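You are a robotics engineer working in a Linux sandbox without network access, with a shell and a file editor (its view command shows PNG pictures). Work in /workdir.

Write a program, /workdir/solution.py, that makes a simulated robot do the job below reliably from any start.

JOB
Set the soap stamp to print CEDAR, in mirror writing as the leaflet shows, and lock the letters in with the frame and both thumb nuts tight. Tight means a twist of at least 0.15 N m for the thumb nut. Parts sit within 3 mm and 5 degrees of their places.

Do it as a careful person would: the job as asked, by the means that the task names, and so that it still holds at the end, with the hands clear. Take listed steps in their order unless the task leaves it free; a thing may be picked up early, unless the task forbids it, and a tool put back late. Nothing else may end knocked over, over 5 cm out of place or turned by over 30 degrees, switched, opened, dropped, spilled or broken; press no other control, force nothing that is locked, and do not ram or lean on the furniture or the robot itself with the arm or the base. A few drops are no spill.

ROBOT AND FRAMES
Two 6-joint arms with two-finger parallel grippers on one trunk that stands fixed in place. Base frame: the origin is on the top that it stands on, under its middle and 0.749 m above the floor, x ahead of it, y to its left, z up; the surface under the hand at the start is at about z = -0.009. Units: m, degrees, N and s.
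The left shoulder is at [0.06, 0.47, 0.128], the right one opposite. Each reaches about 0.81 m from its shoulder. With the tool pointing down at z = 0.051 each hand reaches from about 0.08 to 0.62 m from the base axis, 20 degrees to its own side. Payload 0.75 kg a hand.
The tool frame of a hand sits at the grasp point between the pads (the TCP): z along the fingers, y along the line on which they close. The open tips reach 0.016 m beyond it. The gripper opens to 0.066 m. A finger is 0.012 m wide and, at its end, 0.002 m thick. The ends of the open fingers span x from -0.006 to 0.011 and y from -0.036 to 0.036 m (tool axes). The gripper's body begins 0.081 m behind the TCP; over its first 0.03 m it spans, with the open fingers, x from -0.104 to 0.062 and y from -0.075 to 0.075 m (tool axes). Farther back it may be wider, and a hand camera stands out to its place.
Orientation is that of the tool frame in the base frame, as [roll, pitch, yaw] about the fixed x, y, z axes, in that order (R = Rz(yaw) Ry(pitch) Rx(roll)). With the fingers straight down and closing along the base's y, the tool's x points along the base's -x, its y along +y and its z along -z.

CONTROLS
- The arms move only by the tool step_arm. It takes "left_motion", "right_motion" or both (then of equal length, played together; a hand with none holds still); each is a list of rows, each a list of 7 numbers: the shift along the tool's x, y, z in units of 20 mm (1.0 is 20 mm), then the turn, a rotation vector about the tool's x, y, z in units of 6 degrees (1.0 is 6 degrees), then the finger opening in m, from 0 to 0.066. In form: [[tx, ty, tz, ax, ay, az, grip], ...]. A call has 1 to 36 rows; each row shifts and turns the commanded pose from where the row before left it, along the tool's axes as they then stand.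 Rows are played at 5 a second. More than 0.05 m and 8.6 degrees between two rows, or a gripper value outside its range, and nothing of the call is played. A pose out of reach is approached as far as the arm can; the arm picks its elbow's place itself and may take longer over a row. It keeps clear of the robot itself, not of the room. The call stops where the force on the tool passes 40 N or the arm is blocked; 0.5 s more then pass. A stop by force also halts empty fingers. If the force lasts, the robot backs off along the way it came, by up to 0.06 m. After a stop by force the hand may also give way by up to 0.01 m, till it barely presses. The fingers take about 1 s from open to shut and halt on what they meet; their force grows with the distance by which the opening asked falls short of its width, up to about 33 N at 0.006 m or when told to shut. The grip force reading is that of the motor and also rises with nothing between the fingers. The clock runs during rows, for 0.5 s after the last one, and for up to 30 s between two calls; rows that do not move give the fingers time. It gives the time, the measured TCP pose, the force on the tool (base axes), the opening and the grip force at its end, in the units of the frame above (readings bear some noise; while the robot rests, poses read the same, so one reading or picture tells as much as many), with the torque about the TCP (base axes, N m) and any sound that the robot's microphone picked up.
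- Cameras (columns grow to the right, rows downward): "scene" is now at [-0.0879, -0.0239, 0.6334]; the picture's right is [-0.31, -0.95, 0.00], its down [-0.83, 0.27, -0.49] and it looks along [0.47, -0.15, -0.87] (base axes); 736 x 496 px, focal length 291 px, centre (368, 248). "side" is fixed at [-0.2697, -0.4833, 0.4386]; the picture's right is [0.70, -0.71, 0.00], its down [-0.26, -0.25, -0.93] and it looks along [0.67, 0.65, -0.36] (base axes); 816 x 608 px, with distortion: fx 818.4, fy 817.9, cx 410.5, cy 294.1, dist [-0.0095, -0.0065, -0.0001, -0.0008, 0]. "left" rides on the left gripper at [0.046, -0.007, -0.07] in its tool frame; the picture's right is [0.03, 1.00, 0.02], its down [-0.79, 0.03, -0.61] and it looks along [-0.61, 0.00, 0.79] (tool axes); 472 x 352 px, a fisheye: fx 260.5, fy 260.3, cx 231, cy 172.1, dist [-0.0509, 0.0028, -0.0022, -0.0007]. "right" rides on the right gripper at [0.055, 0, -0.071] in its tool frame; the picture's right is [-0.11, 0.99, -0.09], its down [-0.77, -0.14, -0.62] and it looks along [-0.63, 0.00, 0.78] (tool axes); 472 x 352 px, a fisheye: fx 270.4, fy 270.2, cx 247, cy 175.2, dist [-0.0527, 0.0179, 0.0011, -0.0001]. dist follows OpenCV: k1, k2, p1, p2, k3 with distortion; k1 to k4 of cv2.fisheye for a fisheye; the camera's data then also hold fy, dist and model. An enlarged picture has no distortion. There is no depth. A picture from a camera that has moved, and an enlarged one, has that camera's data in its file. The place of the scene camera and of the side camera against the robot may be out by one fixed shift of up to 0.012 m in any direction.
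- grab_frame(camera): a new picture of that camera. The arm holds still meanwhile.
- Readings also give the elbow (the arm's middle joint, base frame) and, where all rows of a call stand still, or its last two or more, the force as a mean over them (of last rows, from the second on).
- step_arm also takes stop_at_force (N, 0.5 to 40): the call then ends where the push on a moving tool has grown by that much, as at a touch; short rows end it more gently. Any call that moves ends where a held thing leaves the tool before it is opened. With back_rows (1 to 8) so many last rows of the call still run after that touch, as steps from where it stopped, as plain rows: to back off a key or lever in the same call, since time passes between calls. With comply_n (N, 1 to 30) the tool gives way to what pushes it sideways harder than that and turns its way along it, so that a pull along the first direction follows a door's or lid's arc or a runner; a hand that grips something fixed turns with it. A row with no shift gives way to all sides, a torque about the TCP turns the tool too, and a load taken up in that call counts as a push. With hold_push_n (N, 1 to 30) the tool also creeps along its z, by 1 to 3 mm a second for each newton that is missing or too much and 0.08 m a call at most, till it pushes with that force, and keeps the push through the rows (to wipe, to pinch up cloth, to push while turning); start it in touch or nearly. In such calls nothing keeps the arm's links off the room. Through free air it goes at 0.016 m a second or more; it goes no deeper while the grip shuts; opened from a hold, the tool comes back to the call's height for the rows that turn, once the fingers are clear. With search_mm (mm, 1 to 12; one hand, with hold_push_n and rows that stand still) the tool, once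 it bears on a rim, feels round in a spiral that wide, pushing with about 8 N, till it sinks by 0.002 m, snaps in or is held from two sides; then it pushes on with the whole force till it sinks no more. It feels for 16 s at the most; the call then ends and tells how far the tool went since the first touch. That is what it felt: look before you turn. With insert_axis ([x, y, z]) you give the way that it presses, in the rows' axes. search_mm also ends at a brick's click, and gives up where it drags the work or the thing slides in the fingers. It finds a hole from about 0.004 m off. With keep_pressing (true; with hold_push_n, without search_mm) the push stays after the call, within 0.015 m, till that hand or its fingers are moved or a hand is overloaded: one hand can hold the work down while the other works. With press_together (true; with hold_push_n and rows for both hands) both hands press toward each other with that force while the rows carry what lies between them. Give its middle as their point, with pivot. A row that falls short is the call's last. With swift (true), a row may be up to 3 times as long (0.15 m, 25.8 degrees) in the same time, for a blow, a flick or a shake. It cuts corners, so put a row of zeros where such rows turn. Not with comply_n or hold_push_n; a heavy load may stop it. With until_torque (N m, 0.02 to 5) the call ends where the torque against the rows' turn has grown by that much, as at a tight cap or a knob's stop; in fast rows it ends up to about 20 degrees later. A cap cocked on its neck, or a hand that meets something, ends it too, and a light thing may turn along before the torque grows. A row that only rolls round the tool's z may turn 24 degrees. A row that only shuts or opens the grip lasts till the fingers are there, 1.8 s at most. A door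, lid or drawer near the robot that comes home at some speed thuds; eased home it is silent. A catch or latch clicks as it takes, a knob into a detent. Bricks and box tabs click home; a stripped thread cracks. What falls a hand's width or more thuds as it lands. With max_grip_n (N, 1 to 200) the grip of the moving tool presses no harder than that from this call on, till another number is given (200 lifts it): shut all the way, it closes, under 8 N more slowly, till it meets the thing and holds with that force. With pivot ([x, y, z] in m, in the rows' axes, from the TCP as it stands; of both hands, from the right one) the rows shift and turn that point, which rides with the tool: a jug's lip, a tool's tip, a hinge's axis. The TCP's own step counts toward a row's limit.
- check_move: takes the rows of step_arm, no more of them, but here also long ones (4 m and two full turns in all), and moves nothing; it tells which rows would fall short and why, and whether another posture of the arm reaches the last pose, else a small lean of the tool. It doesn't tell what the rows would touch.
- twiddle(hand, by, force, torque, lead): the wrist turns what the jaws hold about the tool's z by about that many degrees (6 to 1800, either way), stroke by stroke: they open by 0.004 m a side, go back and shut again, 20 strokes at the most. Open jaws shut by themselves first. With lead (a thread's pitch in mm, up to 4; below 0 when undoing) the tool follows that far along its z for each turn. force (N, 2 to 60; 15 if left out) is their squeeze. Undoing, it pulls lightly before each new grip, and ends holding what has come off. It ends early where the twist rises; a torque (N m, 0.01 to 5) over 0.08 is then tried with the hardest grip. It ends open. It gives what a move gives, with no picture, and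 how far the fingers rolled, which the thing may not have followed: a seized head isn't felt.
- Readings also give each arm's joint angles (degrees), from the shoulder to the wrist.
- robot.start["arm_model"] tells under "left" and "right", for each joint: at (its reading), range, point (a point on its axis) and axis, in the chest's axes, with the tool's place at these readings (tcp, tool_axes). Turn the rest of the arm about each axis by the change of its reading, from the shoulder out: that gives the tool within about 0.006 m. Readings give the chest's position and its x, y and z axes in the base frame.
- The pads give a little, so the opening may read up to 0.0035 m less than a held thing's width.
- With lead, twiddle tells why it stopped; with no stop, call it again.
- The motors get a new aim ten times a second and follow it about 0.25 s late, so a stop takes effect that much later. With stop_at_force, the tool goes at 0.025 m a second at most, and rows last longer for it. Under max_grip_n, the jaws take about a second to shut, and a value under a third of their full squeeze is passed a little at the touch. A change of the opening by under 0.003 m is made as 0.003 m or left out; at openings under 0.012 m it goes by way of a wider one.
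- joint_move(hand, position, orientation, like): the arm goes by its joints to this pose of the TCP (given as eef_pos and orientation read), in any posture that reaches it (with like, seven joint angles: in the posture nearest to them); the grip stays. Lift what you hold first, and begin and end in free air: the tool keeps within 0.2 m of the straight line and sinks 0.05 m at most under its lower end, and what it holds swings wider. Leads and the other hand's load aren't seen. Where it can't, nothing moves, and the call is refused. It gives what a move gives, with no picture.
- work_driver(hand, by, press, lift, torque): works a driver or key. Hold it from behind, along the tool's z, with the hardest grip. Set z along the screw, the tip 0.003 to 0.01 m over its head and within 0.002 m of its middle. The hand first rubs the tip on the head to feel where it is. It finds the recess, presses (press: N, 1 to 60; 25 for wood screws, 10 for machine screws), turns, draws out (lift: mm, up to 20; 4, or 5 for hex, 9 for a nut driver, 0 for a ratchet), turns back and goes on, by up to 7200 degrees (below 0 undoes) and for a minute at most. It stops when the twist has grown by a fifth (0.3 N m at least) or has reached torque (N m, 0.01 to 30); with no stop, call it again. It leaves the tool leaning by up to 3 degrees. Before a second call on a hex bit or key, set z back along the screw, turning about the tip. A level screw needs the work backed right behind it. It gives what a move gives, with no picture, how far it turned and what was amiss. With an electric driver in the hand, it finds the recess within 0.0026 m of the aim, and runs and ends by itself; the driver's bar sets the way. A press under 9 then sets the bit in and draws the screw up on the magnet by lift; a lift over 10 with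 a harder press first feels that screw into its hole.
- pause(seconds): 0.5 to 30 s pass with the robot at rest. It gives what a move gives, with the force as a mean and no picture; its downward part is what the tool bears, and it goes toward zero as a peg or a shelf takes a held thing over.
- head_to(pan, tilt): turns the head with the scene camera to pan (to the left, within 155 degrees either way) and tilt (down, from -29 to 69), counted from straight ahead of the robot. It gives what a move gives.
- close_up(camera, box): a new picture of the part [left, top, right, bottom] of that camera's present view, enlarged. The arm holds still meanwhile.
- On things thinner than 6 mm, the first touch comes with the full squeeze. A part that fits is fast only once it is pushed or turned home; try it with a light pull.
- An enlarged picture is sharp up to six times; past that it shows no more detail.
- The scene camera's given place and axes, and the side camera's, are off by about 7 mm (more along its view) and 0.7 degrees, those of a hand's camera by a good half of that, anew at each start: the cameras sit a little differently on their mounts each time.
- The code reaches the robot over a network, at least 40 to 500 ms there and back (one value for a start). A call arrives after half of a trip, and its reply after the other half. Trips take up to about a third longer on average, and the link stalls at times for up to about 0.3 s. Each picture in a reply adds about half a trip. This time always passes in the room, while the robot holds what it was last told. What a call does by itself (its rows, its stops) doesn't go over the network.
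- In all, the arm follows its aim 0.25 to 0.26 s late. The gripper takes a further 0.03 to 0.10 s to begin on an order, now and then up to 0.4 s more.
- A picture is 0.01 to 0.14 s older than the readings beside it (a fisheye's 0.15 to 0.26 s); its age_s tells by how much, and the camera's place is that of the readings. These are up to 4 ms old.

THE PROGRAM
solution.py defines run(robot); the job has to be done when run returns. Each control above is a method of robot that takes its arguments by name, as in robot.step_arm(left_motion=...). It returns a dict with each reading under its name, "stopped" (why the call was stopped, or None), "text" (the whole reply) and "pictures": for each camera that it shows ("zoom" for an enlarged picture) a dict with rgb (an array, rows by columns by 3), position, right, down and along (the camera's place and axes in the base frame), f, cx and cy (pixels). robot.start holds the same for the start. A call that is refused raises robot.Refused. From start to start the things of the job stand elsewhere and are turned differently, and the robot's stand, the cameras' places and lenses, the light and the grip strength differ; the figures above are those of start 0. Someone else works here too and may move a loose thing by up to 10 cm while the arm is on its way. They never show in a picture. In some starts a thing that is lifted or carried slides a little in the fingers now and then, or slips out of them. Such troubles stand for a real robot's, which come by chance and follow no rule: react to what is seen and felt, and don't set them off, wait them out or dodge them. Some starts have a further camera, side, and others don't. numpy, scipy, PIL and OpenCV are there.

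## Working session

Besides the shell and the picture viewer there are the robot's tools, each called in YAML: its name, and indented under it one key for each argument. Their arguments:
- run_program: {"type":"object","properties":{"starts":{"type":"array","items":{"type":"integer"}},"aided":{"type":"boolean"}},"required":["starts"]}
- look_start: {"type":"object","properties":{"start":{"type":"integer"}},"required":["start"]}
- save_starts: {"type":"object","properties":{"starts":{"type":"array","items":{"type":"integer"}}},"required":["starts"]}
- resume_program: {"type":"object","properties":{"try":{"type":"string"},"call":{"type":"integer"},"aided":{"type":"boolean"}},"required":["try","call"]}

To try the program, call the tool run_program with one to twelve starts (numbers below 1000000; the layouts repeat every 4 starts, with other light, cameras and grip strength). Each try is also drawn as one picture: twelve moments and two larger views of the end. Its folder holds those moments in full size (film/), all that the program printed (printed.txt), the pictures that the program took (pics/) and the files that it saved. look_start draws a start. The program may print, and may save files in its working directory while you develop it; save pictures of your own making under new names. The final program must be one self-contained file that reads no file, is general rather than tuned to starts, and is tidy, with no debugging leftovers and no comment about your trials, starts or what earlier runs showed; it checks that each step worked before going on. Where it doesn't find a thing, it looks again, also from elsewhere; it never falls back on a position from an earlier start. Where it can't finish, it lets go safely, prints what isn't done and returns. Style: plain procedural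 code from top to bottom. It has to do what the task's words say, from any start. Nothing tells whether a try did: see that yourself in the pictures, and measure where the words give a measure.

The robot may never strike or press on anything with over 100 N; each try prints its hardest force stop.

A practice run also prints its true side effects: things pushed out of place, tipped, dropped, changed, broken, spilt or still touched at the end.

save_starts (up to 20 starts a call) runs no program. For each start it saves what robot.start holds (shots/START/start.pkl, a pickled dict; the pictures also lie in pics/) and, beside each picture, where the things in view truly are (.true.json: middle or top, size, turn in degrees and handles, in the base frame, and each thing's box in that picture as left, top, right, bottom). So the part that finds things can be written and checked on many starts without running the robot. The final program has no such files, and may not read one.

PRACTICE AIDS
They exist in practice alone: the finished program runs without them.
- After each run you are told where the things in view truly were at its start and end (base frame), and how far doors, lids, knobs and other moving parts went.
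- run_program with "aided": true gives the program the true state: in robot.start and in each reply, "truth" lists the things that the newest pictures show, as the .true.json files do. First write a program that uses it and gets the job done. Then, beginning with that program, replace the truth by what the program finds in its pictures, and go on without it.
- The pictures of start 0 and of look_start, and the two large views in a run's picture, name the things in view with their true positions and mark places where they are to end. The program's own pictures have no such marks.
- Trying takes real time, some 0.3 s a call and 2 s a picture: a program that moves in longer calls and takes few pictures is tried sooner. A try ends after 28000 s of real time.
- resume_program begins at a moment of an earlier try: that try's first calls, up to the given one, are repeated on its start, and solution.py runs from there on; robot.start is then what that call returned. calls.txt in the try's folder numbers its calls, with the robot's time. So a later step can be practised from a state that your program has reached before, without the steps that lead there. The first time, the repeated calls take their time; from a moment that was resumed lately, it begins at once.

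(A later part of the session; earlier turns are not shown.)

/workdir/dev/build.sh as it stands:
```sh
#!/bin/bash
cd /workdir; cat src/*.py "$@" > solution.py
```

```bash
cd /workdir && dev/build.sh && cp -r src src_031 && cp solution.py solution_031.txt && md5sum solution.py; tail -30 solution.py
```

```text
e0917d8db2751438dadde0e5f234a594  solution.py
                put_down(robot, arm, spot_aside(arm, arm)[1])
                withdraw(robot, arm)


def run(robot):
    build_shapes()
    set_up_arms(robot)
    steps, setbacks = list(STEPS), 0
    for attempt in range(50):
        try:
            clear_hands(robot)
            if "first places" not in world:
                get_ready(robot, attempt)
            survey(robot, locked())
            steps = [name for name in parts if name not in steps and is_knocked(name)] + steps
            if all(map(is_done, steps)):
                print("The stamp is set to CEDAR, with the frame on and both nuts tight.")
                return
            do_step(robot, next(name for name in steps if not is_done(name)))
            setbacks = 0
        except (Setback, robot.Refused) as trouble:
            print("Setback:", trouble)
            setbacks += 1
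            if setbacks == 8:
                break
    try:
        clear_hands(robot)
    except (Setback, robot.Refused) as trouble:
        print("Setback:", trouble)
    print("Not done:", ", ".join(name for name in steps if not is_done(name)) or "the last check")
```

run_program:
  starts: [90,91,92,93,94,95,96,97,98,99,100,101]

```text
start 90: the program ran to its end; ended at 958 s after 473 calls; force stops 0; side effects: none; picture: runs/031_start90/film.png
truly, at the start (base frame, m): stamp type holder middle [0.228, 0.082, 0.021], turned -78.0 degrees; letter r block middle [0.25, -0.029, 0.02], turned -24.0 degrees; letter a block middle [0.213, 0.232, 0.02], turned -156.0 degrees; letter d block middle [0.24, -0.075, 0.02], turned 151.0 degrees; letter e block middle [0.287, 0.282, 0.02], turned -45.0 degrees; letter c block middle [0.316, -0.037, 0.02], turned -34.0 degrees; keeper frame middle [0.335, 0.1, 0.013], turned -92.0 degrees; thumb nut middle [0.347, 0.241, 0.009], turned 154.0 degrees; thumb nut middle [0.385, -0.041, 0.009], turned -154.0 degrees; letter l block middle [0.201, 0.276, 0.02], turned -84.0 degrees; letter t block middle [0.277, 0.228, 0.02], turned -84.0 degrees; leaflet middle [0.541, 0.176, 0.127], turned -85.0 degrees; soap stamp kit board middle [0.283, 0.093, 0.002], turned -84.0 degrees; letter m block middle [0.311, -0.095, 0.02], turned -84.0 degrees
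truly, at the end (base frame, m): stamp type holder middle [0.228, 0.082, 0.021], turned -78.0 degrees; letter r block middle [0.221, 0.119, 0.033], turned -78.0 degrees; letter a block middle [0.225, 0.1, 0.033], turned -78.0 degrees; letter d block middle [0.229, 0.082, 0.033], turned -78.0 degrees; letter e block middle [0.233, 0.063, 0.033], turned -78.0 degrees; letter c block middle [0.237, 0.045, 0.033], turned -78.0 degrees; keeper frame middle [0.229, 0.082, 0.029], turned -78.0 degrees; thumb nut middle [0.215, 0.146, 0.038], turned 18.0 degrees; thumb nut middle [0.242, 0.019, 0.038], turned 6.0 degrees; letter l block middle [0.201, 0.276, 0.02], turned -84.0 degrees; letter t block middle [0.277, 0.228, 0.02], turned -84.0 degrees; letter m block middle [0.311, -0.095, 0.02], turned -84.0 degrees; leaflet middle [0.541, 0.176, 0.127], turned -85.0 degrees; soap stamp kit board middle [0.283, 0.093, 0.002], turned -84.0 degrees
The stamp is set to CEDAR, with the frame on and both nuts tight.

start 91: the program ran to its end; ended at 1057 s after 523 calls; force stops 0; side effects: none; picture: runs/031_start91/film.png
truly, at the start (base frame, m): stamp type holder middle [0.302, -0.005, 0.018], turned -99.0 degrees; letter r block middle [0.324, 0.126, 0.017], turned -129.0 degrees; letter a block middle [0.277, -0.18, 0.017], turned -142.0 degrees; letter d block middle [0.36, -0.132, 0.017], turned -109.0 degrees; letter e block middle [0.287, -0.117, 0.017], turned 3.0 degrees; letter c block middle [0.392, 0.173, 0.017], turned -168.0 degrees; keeper frame middle [0.4, -0.003, 0.01], turned 80.0 degrees; thumb nut middle [0.432, 0.14, 0.005], turned 129.0 degrees; thumb nut middle [0.4, -0.16, 0.005], turned 11.0 degrees; letter t block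 middle [0.375, 0.132, 0.017], turned -96.0 degrees; letter l block middle [0.315, 0.193, 0.017], turned -96.0 degrees; soap stamp kit board middle [0.354, 0.001, -0.002], turned -96.0 degrees; leaflet middle [0.614, -0.002, 0.123], turned -93.0 degrees; letter m block middle [0.342, -0.186, 0.017], turned -96.0 degrees
truly, at the end (base frame, m): stamp type holder middle [0.302, -0.005, 0.018], turned -99.0 degrees; letter r block middle [0.308, 0.032, 0.029], turned -100.0 degrees; letter a block middle [0.305, 0.013, 0.029], turned -100.0 degrees; letter d block middle [0.302, -0.005, 0.029], turned -100.0 degrees; letter e block middle [0.299, -0.024, 0.029], turned -100.0 degrees; letter c block middle [0.296, -0.042, 0.029], turned -100.0 degrees; keeper frame middle [0.302, -0.004, 0.025], turned -100.0 degrees; thumb nut middle [0.312, 0.059, 0.035], turned -151.0 degrees; thumb nut middle [0.291, -0.069, 0.035], turned -14.0 degrees; letter l block middle [0.315, 0.193, 0.017], turned -96.0 degrees; letter m block middle [0.342, -0.186, 0.017], turned -96.0 degrees; letter t block middle [0.375, 0.132, 0.017], turned -96.0 degrees
Setback: D slipped out of the fingers
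The stamp is set to CEDAR, with the frame on and both nuts tight.

start 92: the program ran to its end; ended at 1003 s after 496 calls; force stops 0; side effects: none; picture: runs/031_start92/film.png
truly, at the start (base frame, m): stamp type holder middle [0.281, 0.026, 0.019], turned -107.0 degrees; letter r block middle [0.31, 0.158, 0.017], turned -57.0 degrees; letter a block middle [0.265, -0.122, 0.017], turned 119.0 degrees; letter d block middle [0.256, -0.176, 0.017], turned 78.0 degrees; letter e block middle [0.37, 0.213, 0.017], turned 83.0 degrees; letter c block middle [0.327, -0.139, 0.017], turned 162.0 degrees; keeper frame middle [0.377, 0.002, 0.01], turned 91.0 degrees; thumb nut middle [0.417, 0.154, 0.006], turned 110.0 degrees; thumb nut middle [0.359, -0.161, 0.006], turned -36.0 degrees; letter t block middle [0.361, 0.155, 0.017], turned -99.0 degrees; letter m block middle [0.31, -0.188, 0.017], turned -99.0 degrees; letter l block middle [0.304, 0.223, 0.017], turned -98.0 degrees; soap stamp kit board middle [0.332, 0.015, -0.001], turned -99.0 degrees; leaflet middle [0.606, 0.051, 0.124], turned -98.0 degrees
truly, at the end (base frame, m): stamp type holder middle [0.281, 0.026, 0.019], turned -106.0 degrees; letter r block middle [0.292, 0.062, 0.03], turned -106.0 degrees; letter a block middle [0.286, 0.043, 0.03], turned -106.0 degrees; letter d block middle [0.281, 0.025, 0.03], turned -106.0 degrees; letter e block middle [0.275, 0.007, 0.03], turned -106.0 degrees; letter c block middle [0.27, -0.011, 0.03], turned -106.0 degrees; keeper frame middle [0.28, 0.026, 0.026], turned 74.0 degrees; thumb nut middle [0.299, 0.088, 0.035], turned 111.0 degrees; thumb nut middle [0.263, -0.036, 0.035], turned -125.0 degrees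; letter l block middle [0.304, 0.223, 0.017], turned -98.0 degrees; letter m block middle [0.31, -0.188, 0.017], turned -99.0 degrees; letter t block middle [0.361, 0.155, 0.017], turned -99.0 degrees
The stamp is set to CEDAR, with the frame on and both nuts tight.

start 93: the program ran to its end; ended at 1307 s after 521 calls; force stops 0; side effects: none; picture: runs/031_start93/film.png
truly, at the start (base frame, m): stamp type holder middle [0.253, 0.128, 0.021], turned -98.0 degrees; letter r block middle [0.272, -0.016, 0.019], turned 74.0 degrees; letter a block middle [0.244, 0.229, 0.019], turned 59.0 degrees; letter d block middle [0.306, 0.287, 0.019], turned 2.0 degrees; letter e block middle [0.267, -0.052, 0.019], turned -21.0 degrees; letter c block middle [0.348, 0.012, 0.019], turned -168.0 degrees; keeper frame middle [0.357, 0.129, 0.014], turned 89.0 degrees; thumb nut middle [0.353, 0.283, 0.009], turned -70.0 degrees; thumb nut middle [0.408, 0.011, 0.009], turned -127.0 degrees; letter m block middle [0.344, -0.05, 0.019], turned -83.0 degrees; soap stamp kit board middle [0.314, 0.124, 0.003], turned -83.0 degrees; letter t block middle [0.308, 0.249, 0.019], turned -83.0 degrees; letter l block middle [0.23, 0.292, 0.019], turned -83.0 degrees; leaflet middle [0.597, 0.15, 0.128], turned -89.0 degrees
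truly, at the end (base frame, m): stamp type holder middle [0.253, 0.128, 0.021], turned -100.0 degrees; letter r block middle [0.258, 0.16, 0.031], turned -100.0 degrees; letter a block middle [0.256, 0.144, 0.031], turned -100.0 degrees; letter d block middle [0.253, 0.127, 0.031], turned -100.0 degrees; letter e block middle [0.251, 0.111, 0.031], turned -100.0 degrees; letter c block middle [0.248, 0.095, 0.031], turned -100.0 degrees; keeper frame middle [0.253, 0.128, 0.027], turned 80.0 degrees; thumb nut middle [0.263, 0.183, 0.035], turned 64.0 degrees; thumb nut middle [0.244, 0.072, 0.035], turned 15.0 degrees; letter l block middle [0.23, 0.292, 0.019], turned -83.0 degrees; letter t block middle [0.308, 0.249, 0.019], turned -83.0 degrees; soap stamp kit board middle [0.315, 0.124, 0.003], turned -83.0 degrees; letter m block middle [0.344, -0.051, 0.019], turned -83.0 degrees; leaflet middle [0.597, 0.15, 0.128], turned -89.0 degrees
The stamp is set to CEDAR, with the frame on and both nuts tight.

start 94: the program ran to its end; ended at 979 s after 497 calls; force stops 0; side effects: none; picture: runs/031_start94/film.png
truly, at the start (base frame, m): stamp type holder middle [0.228, 0.082, 0.021], turned -78.0 degrees; letter r block middle [0.25, -0.029, 0.02], turned -24.0 degrees; letter a block middle [0.213, 0.232, 0.02], turned -156.0 degrees; letter d block middle [0.24, -0.075, 0.02], turned 151.0 degrees; letter e block middle [0.287, 0.282, 0.02], turned -45.0 degrees; letter c block middle [0.316, -0.037, 0.02], turned -34.0 degrees; keeper frame middle [0.335, 0.1, 0.013], turned -92.0 degrees; thumb nut middle [0.347, 0.241, 0.009], turned 154.0 degrees; thumb nut middle [0.385, -0.041, 0.009], turned -154.0 degrees; letter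 m block middle [0.311, -0.095, 0.02], turned -84.0 degrees; soap stamp kit board middle [0.283, 0.093, 0.002], turned -84.0 degrees; letter t block middle [0.277, 0.228, 0.02], turned -84.0 degrees; letter l block middle [0.201, 0.276, 0.02], turned -84.0 degrees; leaflet middle [0.541, 0.176, 0.127], turned -85.0 degrees
truly, at the end (base frame, m): stamp type holder middle [0.228, 0.082, 0.021], turned -78.0 degrees; letter r block middle [0.22, 0.118, 0.033], turned -79.0 degrees; letter a block middle [0.224, 0.1, 0.033], turned -78.0 degrees; letter d block middle [0.229, 0.081, 0.033], turned -78.0 degrees; letter e block middle [0.233, 0.063, 0.033], turned -78.0 degrees; letter c block middle [0.236, 0.044, 0.033], turned -78.0 degrees; keeper frame middle [0.229, 0.081, 0.029], turned -78.0 degrees; thumb nut middle [0.215, 0.146, 0.038], turned 47.0 degrees; thumb nut middle [0.241, 0.019, 0.038], turned 9.0 degrees; letter l block middle [0.201, 0.276, 0.02], turned -84.0 degrees; letter t block middle [0.277, 0.228, 0.02], turned -84.0 degrees; letter m block middle [0.311, -0.095, 0.02], turned -84.0 degrees; soap stamp kit board middle [0.283, 0.093, 0.002], turned -84.0 degrees; leaflet middle [0.541, 0.176, 0.127], turned -85.0 degrees
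The stamp is set to CEDAR, with the frame on and both nuts tight.

start 95: the program ran to its end; ended at 1066 s after 498 calls; force stops 0; side effects: none; picture: runs/031_start95/film.png
truly, at the start (base frame, m): stamp type holder middle [0.302, -0.005, 0.018], turned -99.0 degrees; letter r block middle [0.324, 0.126, 0.017], turned -129.0 degrees; letter a block middle [0.277, -0.18, 0.017], turned -142.0 degrees; letter d block middle [0.36, -0.132, 0.017], turned -109.0 degrees; letter e block middle [0.287, -0.117, 0.017], turned 3.0 degrees; letter c block middle [0.392, 0.173, 0.017], turned -168.0 degrees; keeper frame middle [0.4, -0.003, 0.01], turned 80.0 degrees; thumb nut middle [0.432, 0.14, 0.005], turned 129.0 degrees; thumb nut middle [0.4, -0.16, 0.005], turned 11.0 degrees; letter t block middle [0.375, 0.132, 0.017], turned -96.0 degrees; letter l block middle [0.315, 0.193, 0.017], turned -96.0 degrees; letter m block middle [0.342, -0.186, 0.017], turned -96.0 degrees; soap stamp kit board middle [0.354, 0.001, -0.002], turned -96.0 degrees; leaflet middle [0.614, -0.002, 0.123], turned -93.0 degrees
truly, at the end (base frame, m): stamp type holder middle [0.302, -0.005, 0.018], turned -99.0 degrees; letter r block middle [0.308, 0.032, 0.029], turned -99.0 degrees; letter a block middle [0.305, 0.013, 0.029], turned -99.0 degrees; letter d block middle [0.302, -0.006, 0.029], turned -99.0 degrees; letter e block middle [0.299, -0.024, 0.029], turned -99.0 degrees; letter c block middle [0.296, -0.043, 0.029], turned -100.0 degrees; keeper frame middle [0.303, -0.004, 0.025], turned -100.0 degrees; thumb nut middle [0.313, 0.059, 0.035], turned -166.0 degrees; thumb nut middle [0.292, -0.068, 0.035], turned -16.0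 degrees; letter l block middle [0.315, 0.193, 0.017], turned -96.0 degrees; letter m block middle [0.342, -0.186, 0.017], turned -96.0 degrees; letter t block middle [0.375, 0.132, 0.017], turned -96.0 degrees
The stamp is set to CEDAR, with the frame on and both nuts tight.

start 96: the program ran to its end; ended at 1377 s after 629 calls; force stops 0; side effects: none; picture: runs/031_start96/film.png
truly, at the start (base frame, m): stamp type holder middle [0.281, 0.026, 0.019], turned -107.0 degrees; letter r block middle [0.31, 0.158, 0.017], turned -57.0 degrees; letter a block middle [0.265, -0.122, 0.017], turned 119.0 degrees; letter d block middle [0.256, -0.176, 0.017], turned 78.0 degrees; letter e block middle [0.37, 0.213, 0.017], turned 83.0 degrees; letter c block middle [0.327, -0.139, 0.017], turned 162.0 degrees; keeper frame middle [0.377, 0.002, 0.01], turned 91.0 degrees; thumb nut middle [0.417, 0.154, 0.006], turned 110.0 degrees; thumb nut middle [0.359, -0.161, 0.006], turned -36.0 degrees; letter m block middle [0.31, -0.188, 0.017], turned -99.0 degrees; letter t block middle [0.361, 0.155, 0.017], turned -99.0 degrees; letter l block middle [0.304, 0.223, 0.017], turned -98.0 degrees; soap stamp kit board middle [0.332, 0.015, -0.001], turned -99.0 degrees; leaflet middle [0.606, 0.051, 0.124], turned -98.0 degrees
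truly, at the end (base frame, m): stamp type holder middle [0.281, 0.026, 0.019], turned -107.0 degrees; letter r block middle [0.292, 0.061, 0.03], turned -107.0 degrees; letter a block middle [0.286, 0.043, 0.03], turned -107.0 degrees; letter d block middle [0.281, 0.025, 0.03], turned -107.0 degrees; letter e block middle [0.275, 0.007, 0.03], turned -107.0 degrees; letter c block middle [0.27, -0.011, 0.03], turned -107.0 degrees; keeper frame middle [0.281, 0.026, 0.026], turned 73.0 degrees; thumb nut middle [0.299, 0.088, 0.035], turned 122.0 degrees; thumb nut middle [0.262, -0.036, 0.035], turned -129.0 degrees; letter l block middle [0.304, 0.223, 0.017], turned -98.0 degrees; letter m block middle [0.31, -0.188, 0.017], turned -99.0 degrees; letter t block middle [0.361, 0.155, 0.017], turned -99.0 degrees
Setback: D slipped out of the fingers
Setback: D is not found
Setback: D is not found
The stamp is set to CEDAR, with the frame on and both nuts tight.

start 97: the program ran to its end; ended at 1018 s after 447 calls; force stops 0; side effects: none; picture: runs/031_start97/film.png
truly, at the start (base frame, m): stamp type holder middle [0.253, 0.128, 0.021], turned -98.0 degrees; letter r block middle [0.272, -0.016, 0.019], turned 74.0 degrees; letter a block middle [0.244, 0.229, 0.019], turned 59.0 degrees; letter d block middle [0.306, 0.287, 0.019], turned 2.0 degrees; letter e block middle [0.267, -0.052, 0.019], turned -21.0 degrees; letter c block middle [0.348, 0.012, 0.019], turned -168.0 degrees; keeper frame middle [0.357, 0.129, 0.014], turned 89.0 degrees; thumb nut middle [0.353, 0.283, 0.009], turned -70.0 degrees; thumb nut middle [0.408, 0.011, 0.009], turned -127.0 degrees; letter m block middle [0.344, -0.05, 0.019], turned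 -83.0 degrees; letter t block middle [0.308, 0.249, 0.019], turned -83.0 degrees; soap stamp kit board middle [0.314, 0.124, 0.003], turned -83.0 degrees; letter l block middle [0.23, 0.292, 0.019], turned -83.0 degrees; leaflet middle [0.597, 0.15, 0.128], turned -89.0 degrees
truly, at the end (base frame, m): stamp type holder middle [0.253, 0.128, 0.021], turned -100.0 degrees; letter r block middle [0.259, 0.16, 0.031], turned -100.0 degrees; letter a block middle [0.256, 0.144, 0.031], turned -100.0 degrees; letter d block middle [0.253, 0.128, 0.031], turned -100.0 degrees; letter e block middle [0.25, 0.112, 0.031], turned -100.0 degrees; letter c block middle [0.247, 0.095, 0.031], turned -100.0 degrees; keeper frame middle [0.253, 0.127, 0.027], turned 80.0 degrees; thumb nut middle [0.263, 0.183, 0.035], turned 75.0 degrees; thumb nut middle [0.243, 0.072, 0.035], turned 12.0 degrees; letter l block middle [0.23, 0.292, 0.019], turned -83.0 degrees; letter t block middle [0.308, 0.249, 0.019], turned -83.0 degrees; soap stamp kit board middle [0.314, 0.124, 0.003], turned -83.0 degrees; letter m block middle [0.344, -0.05, 0.019], turned -83.0 degrees; leaflet middle [0.597, 0.15, 0.128], turned -89.0 degrees
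The stamp is set to CEDAR, with the frame on and both nuts tight.

start 98: the program ran to its end; ended at 1057 s after 535 calls; force stops 0; side effects: none; picture: runs/031_start98/film.png
truly, at the start (base frame, m): stamp type holder middle [0.228, 0.082, 0.021], turned -78.0 degrees; letter r block middle [0.25, -0.029, 0.02], turned -24.0 degrees; letter a block middle [0.213, 0.232, 0.02], turned -156.0 degrees; letter d block middle [0.24, -0.075, 0.02], turned 151.0 degrees; letter e block middle [0.287, 0.282, 0.02], turned -45.0 degrees; letter c block middle [0.316, -0.037, 0.02], turned -34.0 degrees; keeper frame middle [0.335, 0.1, 0.013], turned -92.0 degrees; thumb nut middle [0.347, 0.241, 0.009], turned 154.0 degrees; thumb nut middle [0.385, -0.041, 0.009], turned -154.0 degrees; letter m block middle [0.311, -0.095, 0.02], turned -84.0 degrees; soap stamp kit board middle [0.283, 0.093, 0.002], turned -84.0 degrees; letter t block middle [0.277, 0.228, 0.02], turned -84.0 degrees; letter l block middle [0.201, 0.276, 0.02], turned -84.0 degrees; leaflet middle [0.541, 0.176, 0.127], turned -85.0 degrees
truly, at the end (base frame, m): stamp type holder middle [0.228, 0.082, 0.021], turned -78.0 degrees; letter r block middle [0.221, 0.118, 0.033], turned -78.0 degrees; letter a block middle [0.225, 0.1, 0.033], turned -78.0 degrees; letter d block middle [0.228, 0.081, 0.033], turned -78.0 degrees; letter e block middle [0.232, 0.063, 0.033], turned -78.0 degrees; letter c block middle [0.236, 0.044, 0.033], turned -79.0 degrees; keeper frame middle [0.229, 0.082, 0.029], turned -78.0 degrees; thumb nut middle [0.215, 0.146, 0.038], turned 47.0 degrees; thumb nut middle [0.241, 0.019, 0.038], turned 3.0 degrees; letter l block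 middle [0.201, 0.276, 0.02], turned -84.0 degrees; letter t block middle [0.277, 0.228, 0.02], turned -84.0 degrees; letter m block middle [0.311, -0.095, 0.02], turned -84.0 degrees; leaflet middle [0.541, 0.176, 0.127], turned -85.0 degrees; soap stamp kit board middle [0.283, 0.093, 0.002], turned -84.0 degrees
Setback: nut 2 is not where it was
The stamp is set to CEDAR, with the frame on and both nuts tight.

start 99: the program ran to its end; ended at 1034 s after 473 calls; force stops 0; side effects: none; picture: runs/031_start99/film.png
truly, at the start (base frame, m): stamp type holder middle [0.302, -0.005, 0.018], turned -99.0 degrees; letter r block middle [0.324, 0.126, 0.017], turned -129.0 degrees; letter a block middle [0.277, -0.18, 0.017], turned -142.0 degrees; letter d block middle [0.36, -0.132, 0.017], turned -109.0 degrees; letter e block middle [0.287, -0.117, 0.017], turned 3.0 degrees; letter c block middle [0.392, 0.173, 0.017], turned -168.0 degrees; keeper frame middle [0.4, -0.003, 0.01], turned 80.0 degrees; thumb nut middle [0.432, 0.14, 0.005], turned 129.0 degrees; thumb nut middle [0.4, -0.16, 0.005], turned 11.0 degrees; letter t block middle [0.375, 0.132, 0.017], turned -96.0 degrees; soap stamp kit board middle [0.354, 0.001, -0.002], turned -96.0 degrees; letter l block middle [0.316, 0.193, 0.017], turned -96.0 degrees; letter m block middle [0.342, -0.186, 0.017], turned -96.0 degrees; leaflet middle [0.614, -0.002, 0.123], turned -93.0 degrees
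truly, at the end (base frame, m): stamp type holder middle [0.303, -0.005, 0.018], turned -99.0 degrees; letter r block middle [0.309, 0.032, 0.029], turned -100.0 degrees; letter a block middle [0.306, 0.013, 0.029], turned -99.0 degrees; letter d block middle [0.302, -0.006, 0.029], turned -99.0 degrees; letter e block middle [0.299, -0.024, 0.029], turned -99.0 degrees; letter c block middle [0.297, -0.043, 0.029], turned -99.0 degrees; keeper frame middle [0.303, -0.005, 0.025], turned -99.0 degrees; thumb nut middle [0.313, 0.059, 0.035], turned -149.0 degrees; thumb nut middle [0.292, -0.068, 0.035], turned -30.0 degrees; letter l block middle [0.316, 0.193, 0.017], turned -96.0 degrees; letter m block middle [0.342, -0.186, 0.017], turned -96.0 degrees; letter t block middle [0.375, 0.132, 0.017], turned -96.0 degrees
The stamp is set to CEDAR, with the frame on and both nuts tight.

start 100: the program ran to its end; ended at 1259 s after 652 calls; force stops 0; side effects: none; picture: runs/031_start100/film.png
truly, at the start (base frame, m): stamp type holder middle [0.281, 0.026, 0.019], turned -107.0 degrees; letter r block middle [0.31, 0.158, 0.017], turned -57.0 degrees; letter a block middle [0.265, -0.122, 0.017], turned 119.0 degrees; letter d block middle [0.256, -0.176, 0.017], turned 78.0 degrees; letter e block middle [0.37, 0.213, 0.017], turned 83.0 degrees; letter c block middle [0.327, -0.139, 0.017], turned 162.0 degrees; keeper frame middle [0.377, 0.002, 0.01], turned 91.0 degrees; thumb nut middle [0.417, 0.154, 0.006], turned 110.0 degrees; thumb nut middle [0.359, -0.161, 0.006], turned -36.0 degrees; letter m block middle [0.31, -0.188, 0.017], turned -99.0 degrees; letter t block middle [0.361, 0.155, 0.017], turned -99.0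 degrees; letter l block middle [0.304, 0.223, 0.017], turned -98.0 degrees; soap stamp kit board middle [0.332, 0.015, -0.001], turned -99.0 degrees; leaflet middle [0.606, 0.051, 0.124], turned -98.0 degrees
truly, at the end (base frame, m): stamp type holder middle [0.282, 0.026, 0.019], turned -107.0 degrees; letter r block middle [0.293, 0.061, 0.03], turned -107.0 degrees; letter a block middle [0.287, 0.043, 0.03], turned -107.0 degrees; letter d block middle [0.281, 0.025, 0.03], turned -107.0 degrees; letter e block middle [0.276, 0.007, 0.03], turned -107.0 degrees; letter c block middle [0.27, -0.011, 0.03], turned -107.0 degrees; keeper frame middle [0.282, 0.026, 0.026], turned 73.0 degrees; thumb nut middle [0.301, 0.088, 0.035], turned 129.0 degrees; thumb nut middle [0.263, -0.036, 0.035], turned -119.0 degrees; letter l block middle [0.304, 0.223, 0.017], turned -98.0 degrees; letter m block middle [0.31, -0.188, 0.017], turned -99.0 degrees; letter t block middle [0.361, 0.155, 0.017], turned -99.0 degrees
Setback: E is not where it was
Setback: E slipped out of the fingers
Setback: nut 1 slipped out of the fingers
The stamp is set to CEDAR, with the frame on and both nuts tight.

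start 101: the program ran to its end; ended at 1236 s after 548 calls; force stops 0; side effects: none; picture: runs/031_start101/film.png
truly, at the start (base frame, m): stamp type holder middle [0.253, 0.128, 0.021], turned -98.0 degrees; letter r block middle [0.272, -0.016, 0.019], turned 74.0 degrees; letter a block middle [0.244, 0.229, 0.019], turned 59.0 degrees; letter d block middle [0.306, 0.287, 0.019], turned 2.0 degrees; letter e block middle [0.267, -0.052, 0.019], turned -21.0 degrees; letter c block middle [0.348, 0.012, 0.019], turned -168.0 degrees; keeper frame middle [0.357, 0.129, 0.014], turned 89.0 degrees; thumb nut middle [0.353, 0.283, 0.009], turned -70.0 degrees; thumb nut middle [0.408, 0.012, 0.009], turned -127.0 degrees; letter m block middle [0.344, -0.05, 0.019], turned -83.0 degrees; letter t block middle [0.307, 0.25, 0.019], turned -83.0 degrees; soap stamp kit board middle [0.314, 0.124, 0.003], turned -83.0 degrees; letter l block middle [0.23, 0.292, 0.019], turned -83.0 degrees; leaflet middle [0.597, 0.15, 0.128], turned -89.0 degrees
truly, at the end (base frame, m): stamp type holder middle [0.253, 0.128, 0.021], turned -99.0 degrees; letter r block middle [0.258, 0.16, 0.031], turned -99.0 degrees; letter a block middle [0.256, 0.144, 0.031], turned -99.0 degrees; letter d block middle [0.253, 0.128, 0.031], turned -99.0 degrees; letter e block middle [0.251, 0.111, 0.031], turned -99.0 degrees; letter c block middle [0.248, 0.095, 0.031], turned -99.0 degrees; keeper frame middle [0.253, 0.128, 0.027], turned 81.0 degrees; thumb nut middle [0.262, 0.184, 0.035], turned 65.0 degrees; thumb nut middle [0.245, 0.072, 0.035], turned 11.0 degrees; letter l block middle [0.23, 0.292, 0.019], turned -83.0 degrees; letter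 t block middle [0.308, 0.25, 0.019], turned -83.0 degrees; soap stamp kit board middle [0.315, 0.124, 0.003], turned -83.0 degrees; letter m block middle [0.344, -0.05, 0.019], turned -83.0 degrees; leaflet middle [0.597, 0.15, 0.128], turned -89.0 degrees
Setback: nut 2 is not seen on its stud
The stamp is set to CEDAR, with the frame on and both nuts tight.
```

```bash
cd /workdir && md5sum solution.py && ls runs | tail -15 && ls runs/031_start100 && tail -40 runs/031_start100/printed.txt
```

```text
e0917d8db2751438dadde0e5f234a594  solution.py
030_start87
030_start88
030_start89
031_start100
031_start101
031_start90
031_start91
031_start92
031_start93
031_start94
031_start95
031_start96
031_start97
031_start98
031_start99
calls.txt
film
film.png
pics
printed.txt
solution.py
Setback: E is not where it was
Setback: E slipped out of the fingers
Setback: nut 1 slipped out of the fingers
The stamp is set to CEDAR, with the frame on and both nuts tight.
```

View /workdir/runs/031_start100/film.png

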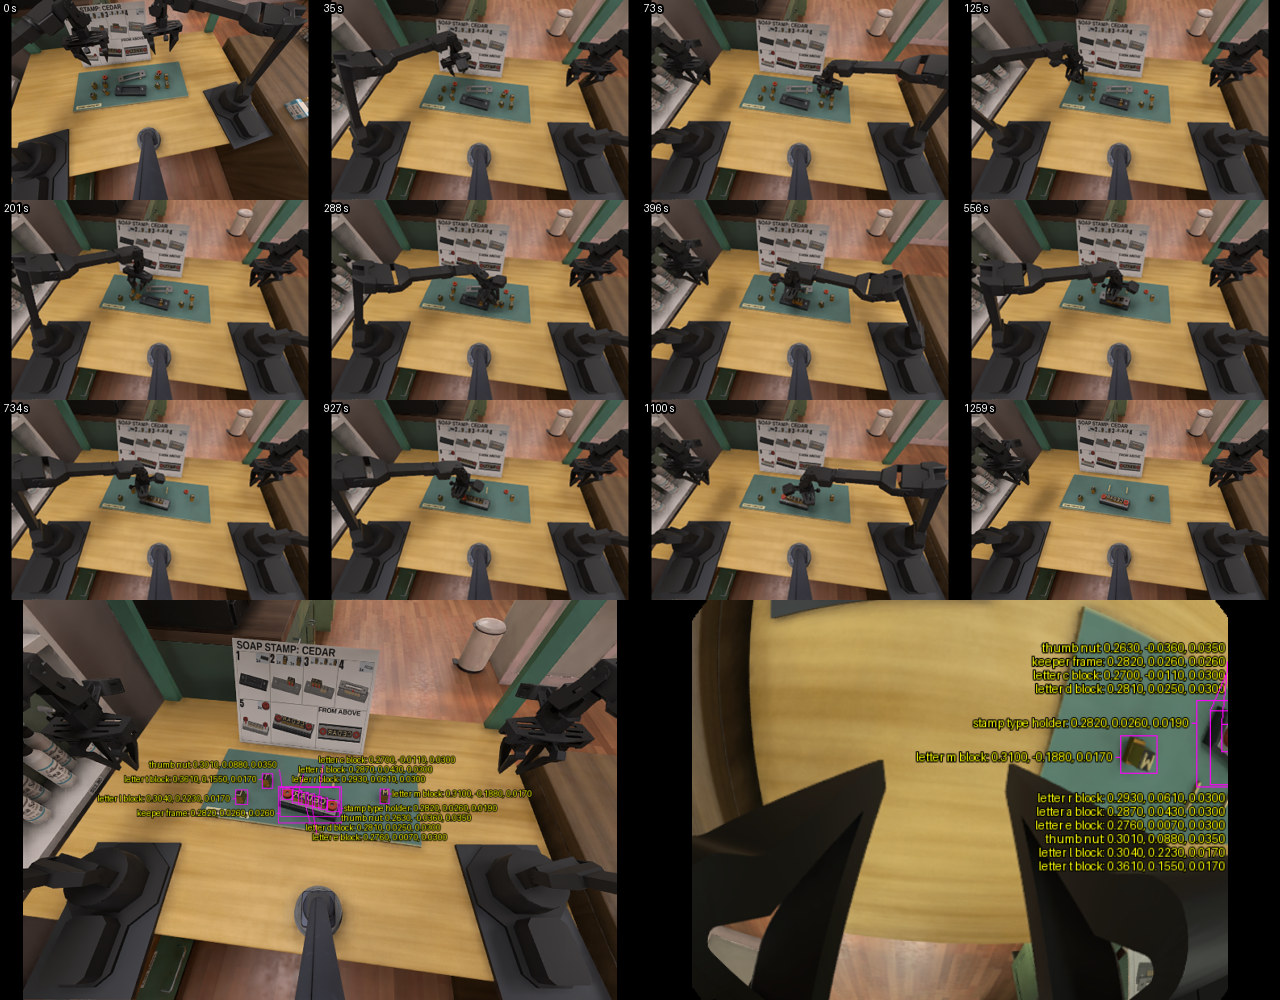

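```bash
cd /workdir && for s in 90 91 92 93 94 95 96 97 98 99 100 101; do echo "== $s $(md5sum < runs/031_start$s/solution.py)"; cat runs/031_start$s/printed.txt; done; grep -nE "open\(|pickle|truth|imwrite|imread|np\.load|np\.save" solution.py; ls runs/031_start96/film
```

```text
== 90 e0917d8db2751438dadde0e5f234a594  -
The stamp is set to CEDAR, with the frame on and both nuts tight.
== 91 e0917d8db2751438dadde0e5f234a594  -
Setback: D slipped out of the fingers
The stamp is set to CEDAR, with the frame on and both nuts tight.
== 92 e0917d8db2751438dadde0e5f234a594  -
The stamp is set to CEDAR, with the frame on and both nuts tight.
== 93 e0917d8db2751438dadde0e5f234a594  -
The stamp is set to CEDAR, with the frame on and both nuts tight.
== 94 e0917d8db2751438dadde0e5f234a594  -
The stamp is set to CEDAR, with the frame on and both nuts tight.
== 95 e0917d8db2751438dadde0e5f234a594  -
The stamp is set to CEDAR, with the frame on and both nuts tight.
== 96 e0917d8db2751438dadde0e5f234a594  -
Setback: D slipped out of the fingers
Setback: D is not found
Setback: D is not found
The stamp is set to CEDAR, with the frame on and both nuts tight.
== 97 e0917d8db2751438dadde0e5f234a594  -
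The stamp is set to CEDAR, with the frame on and both nuts tight.
== 98 e0917d8db2751438dadde0e5f234a594  -
Setback: nut 2 is not where it was
The stamp is set to CEDAR, with the frame on and both nuts tight.
== 99 e0917d8db2751438dadde0e5f234a594  -
The stamp is set to CEDAR, with the frame on and both nuts tight.
== 100 e0917d8db2751438dadde0e5f234a594  -
Setback: E is not where it was
Setback: E slipped out of the fingers
Setback: nut 1 slipped out of the fingers
The stamp is set to CEDAR, with the frame on and both nuts tight.
== 101 e0917d8db2751438dadde0e5f234a594  -
Setback: nut 2 is not seen on its stud
The stamp is set to CEDAR, with the frame on and both nuts tight.
00_0s.png
01_39s.png
02_93s.png
03_133s.png
04_198s.png
05_315s.png
06_448s.png
07_688s.png
08_806s.png
09_954s.png
10_1180s.png
11_1377s.png
```

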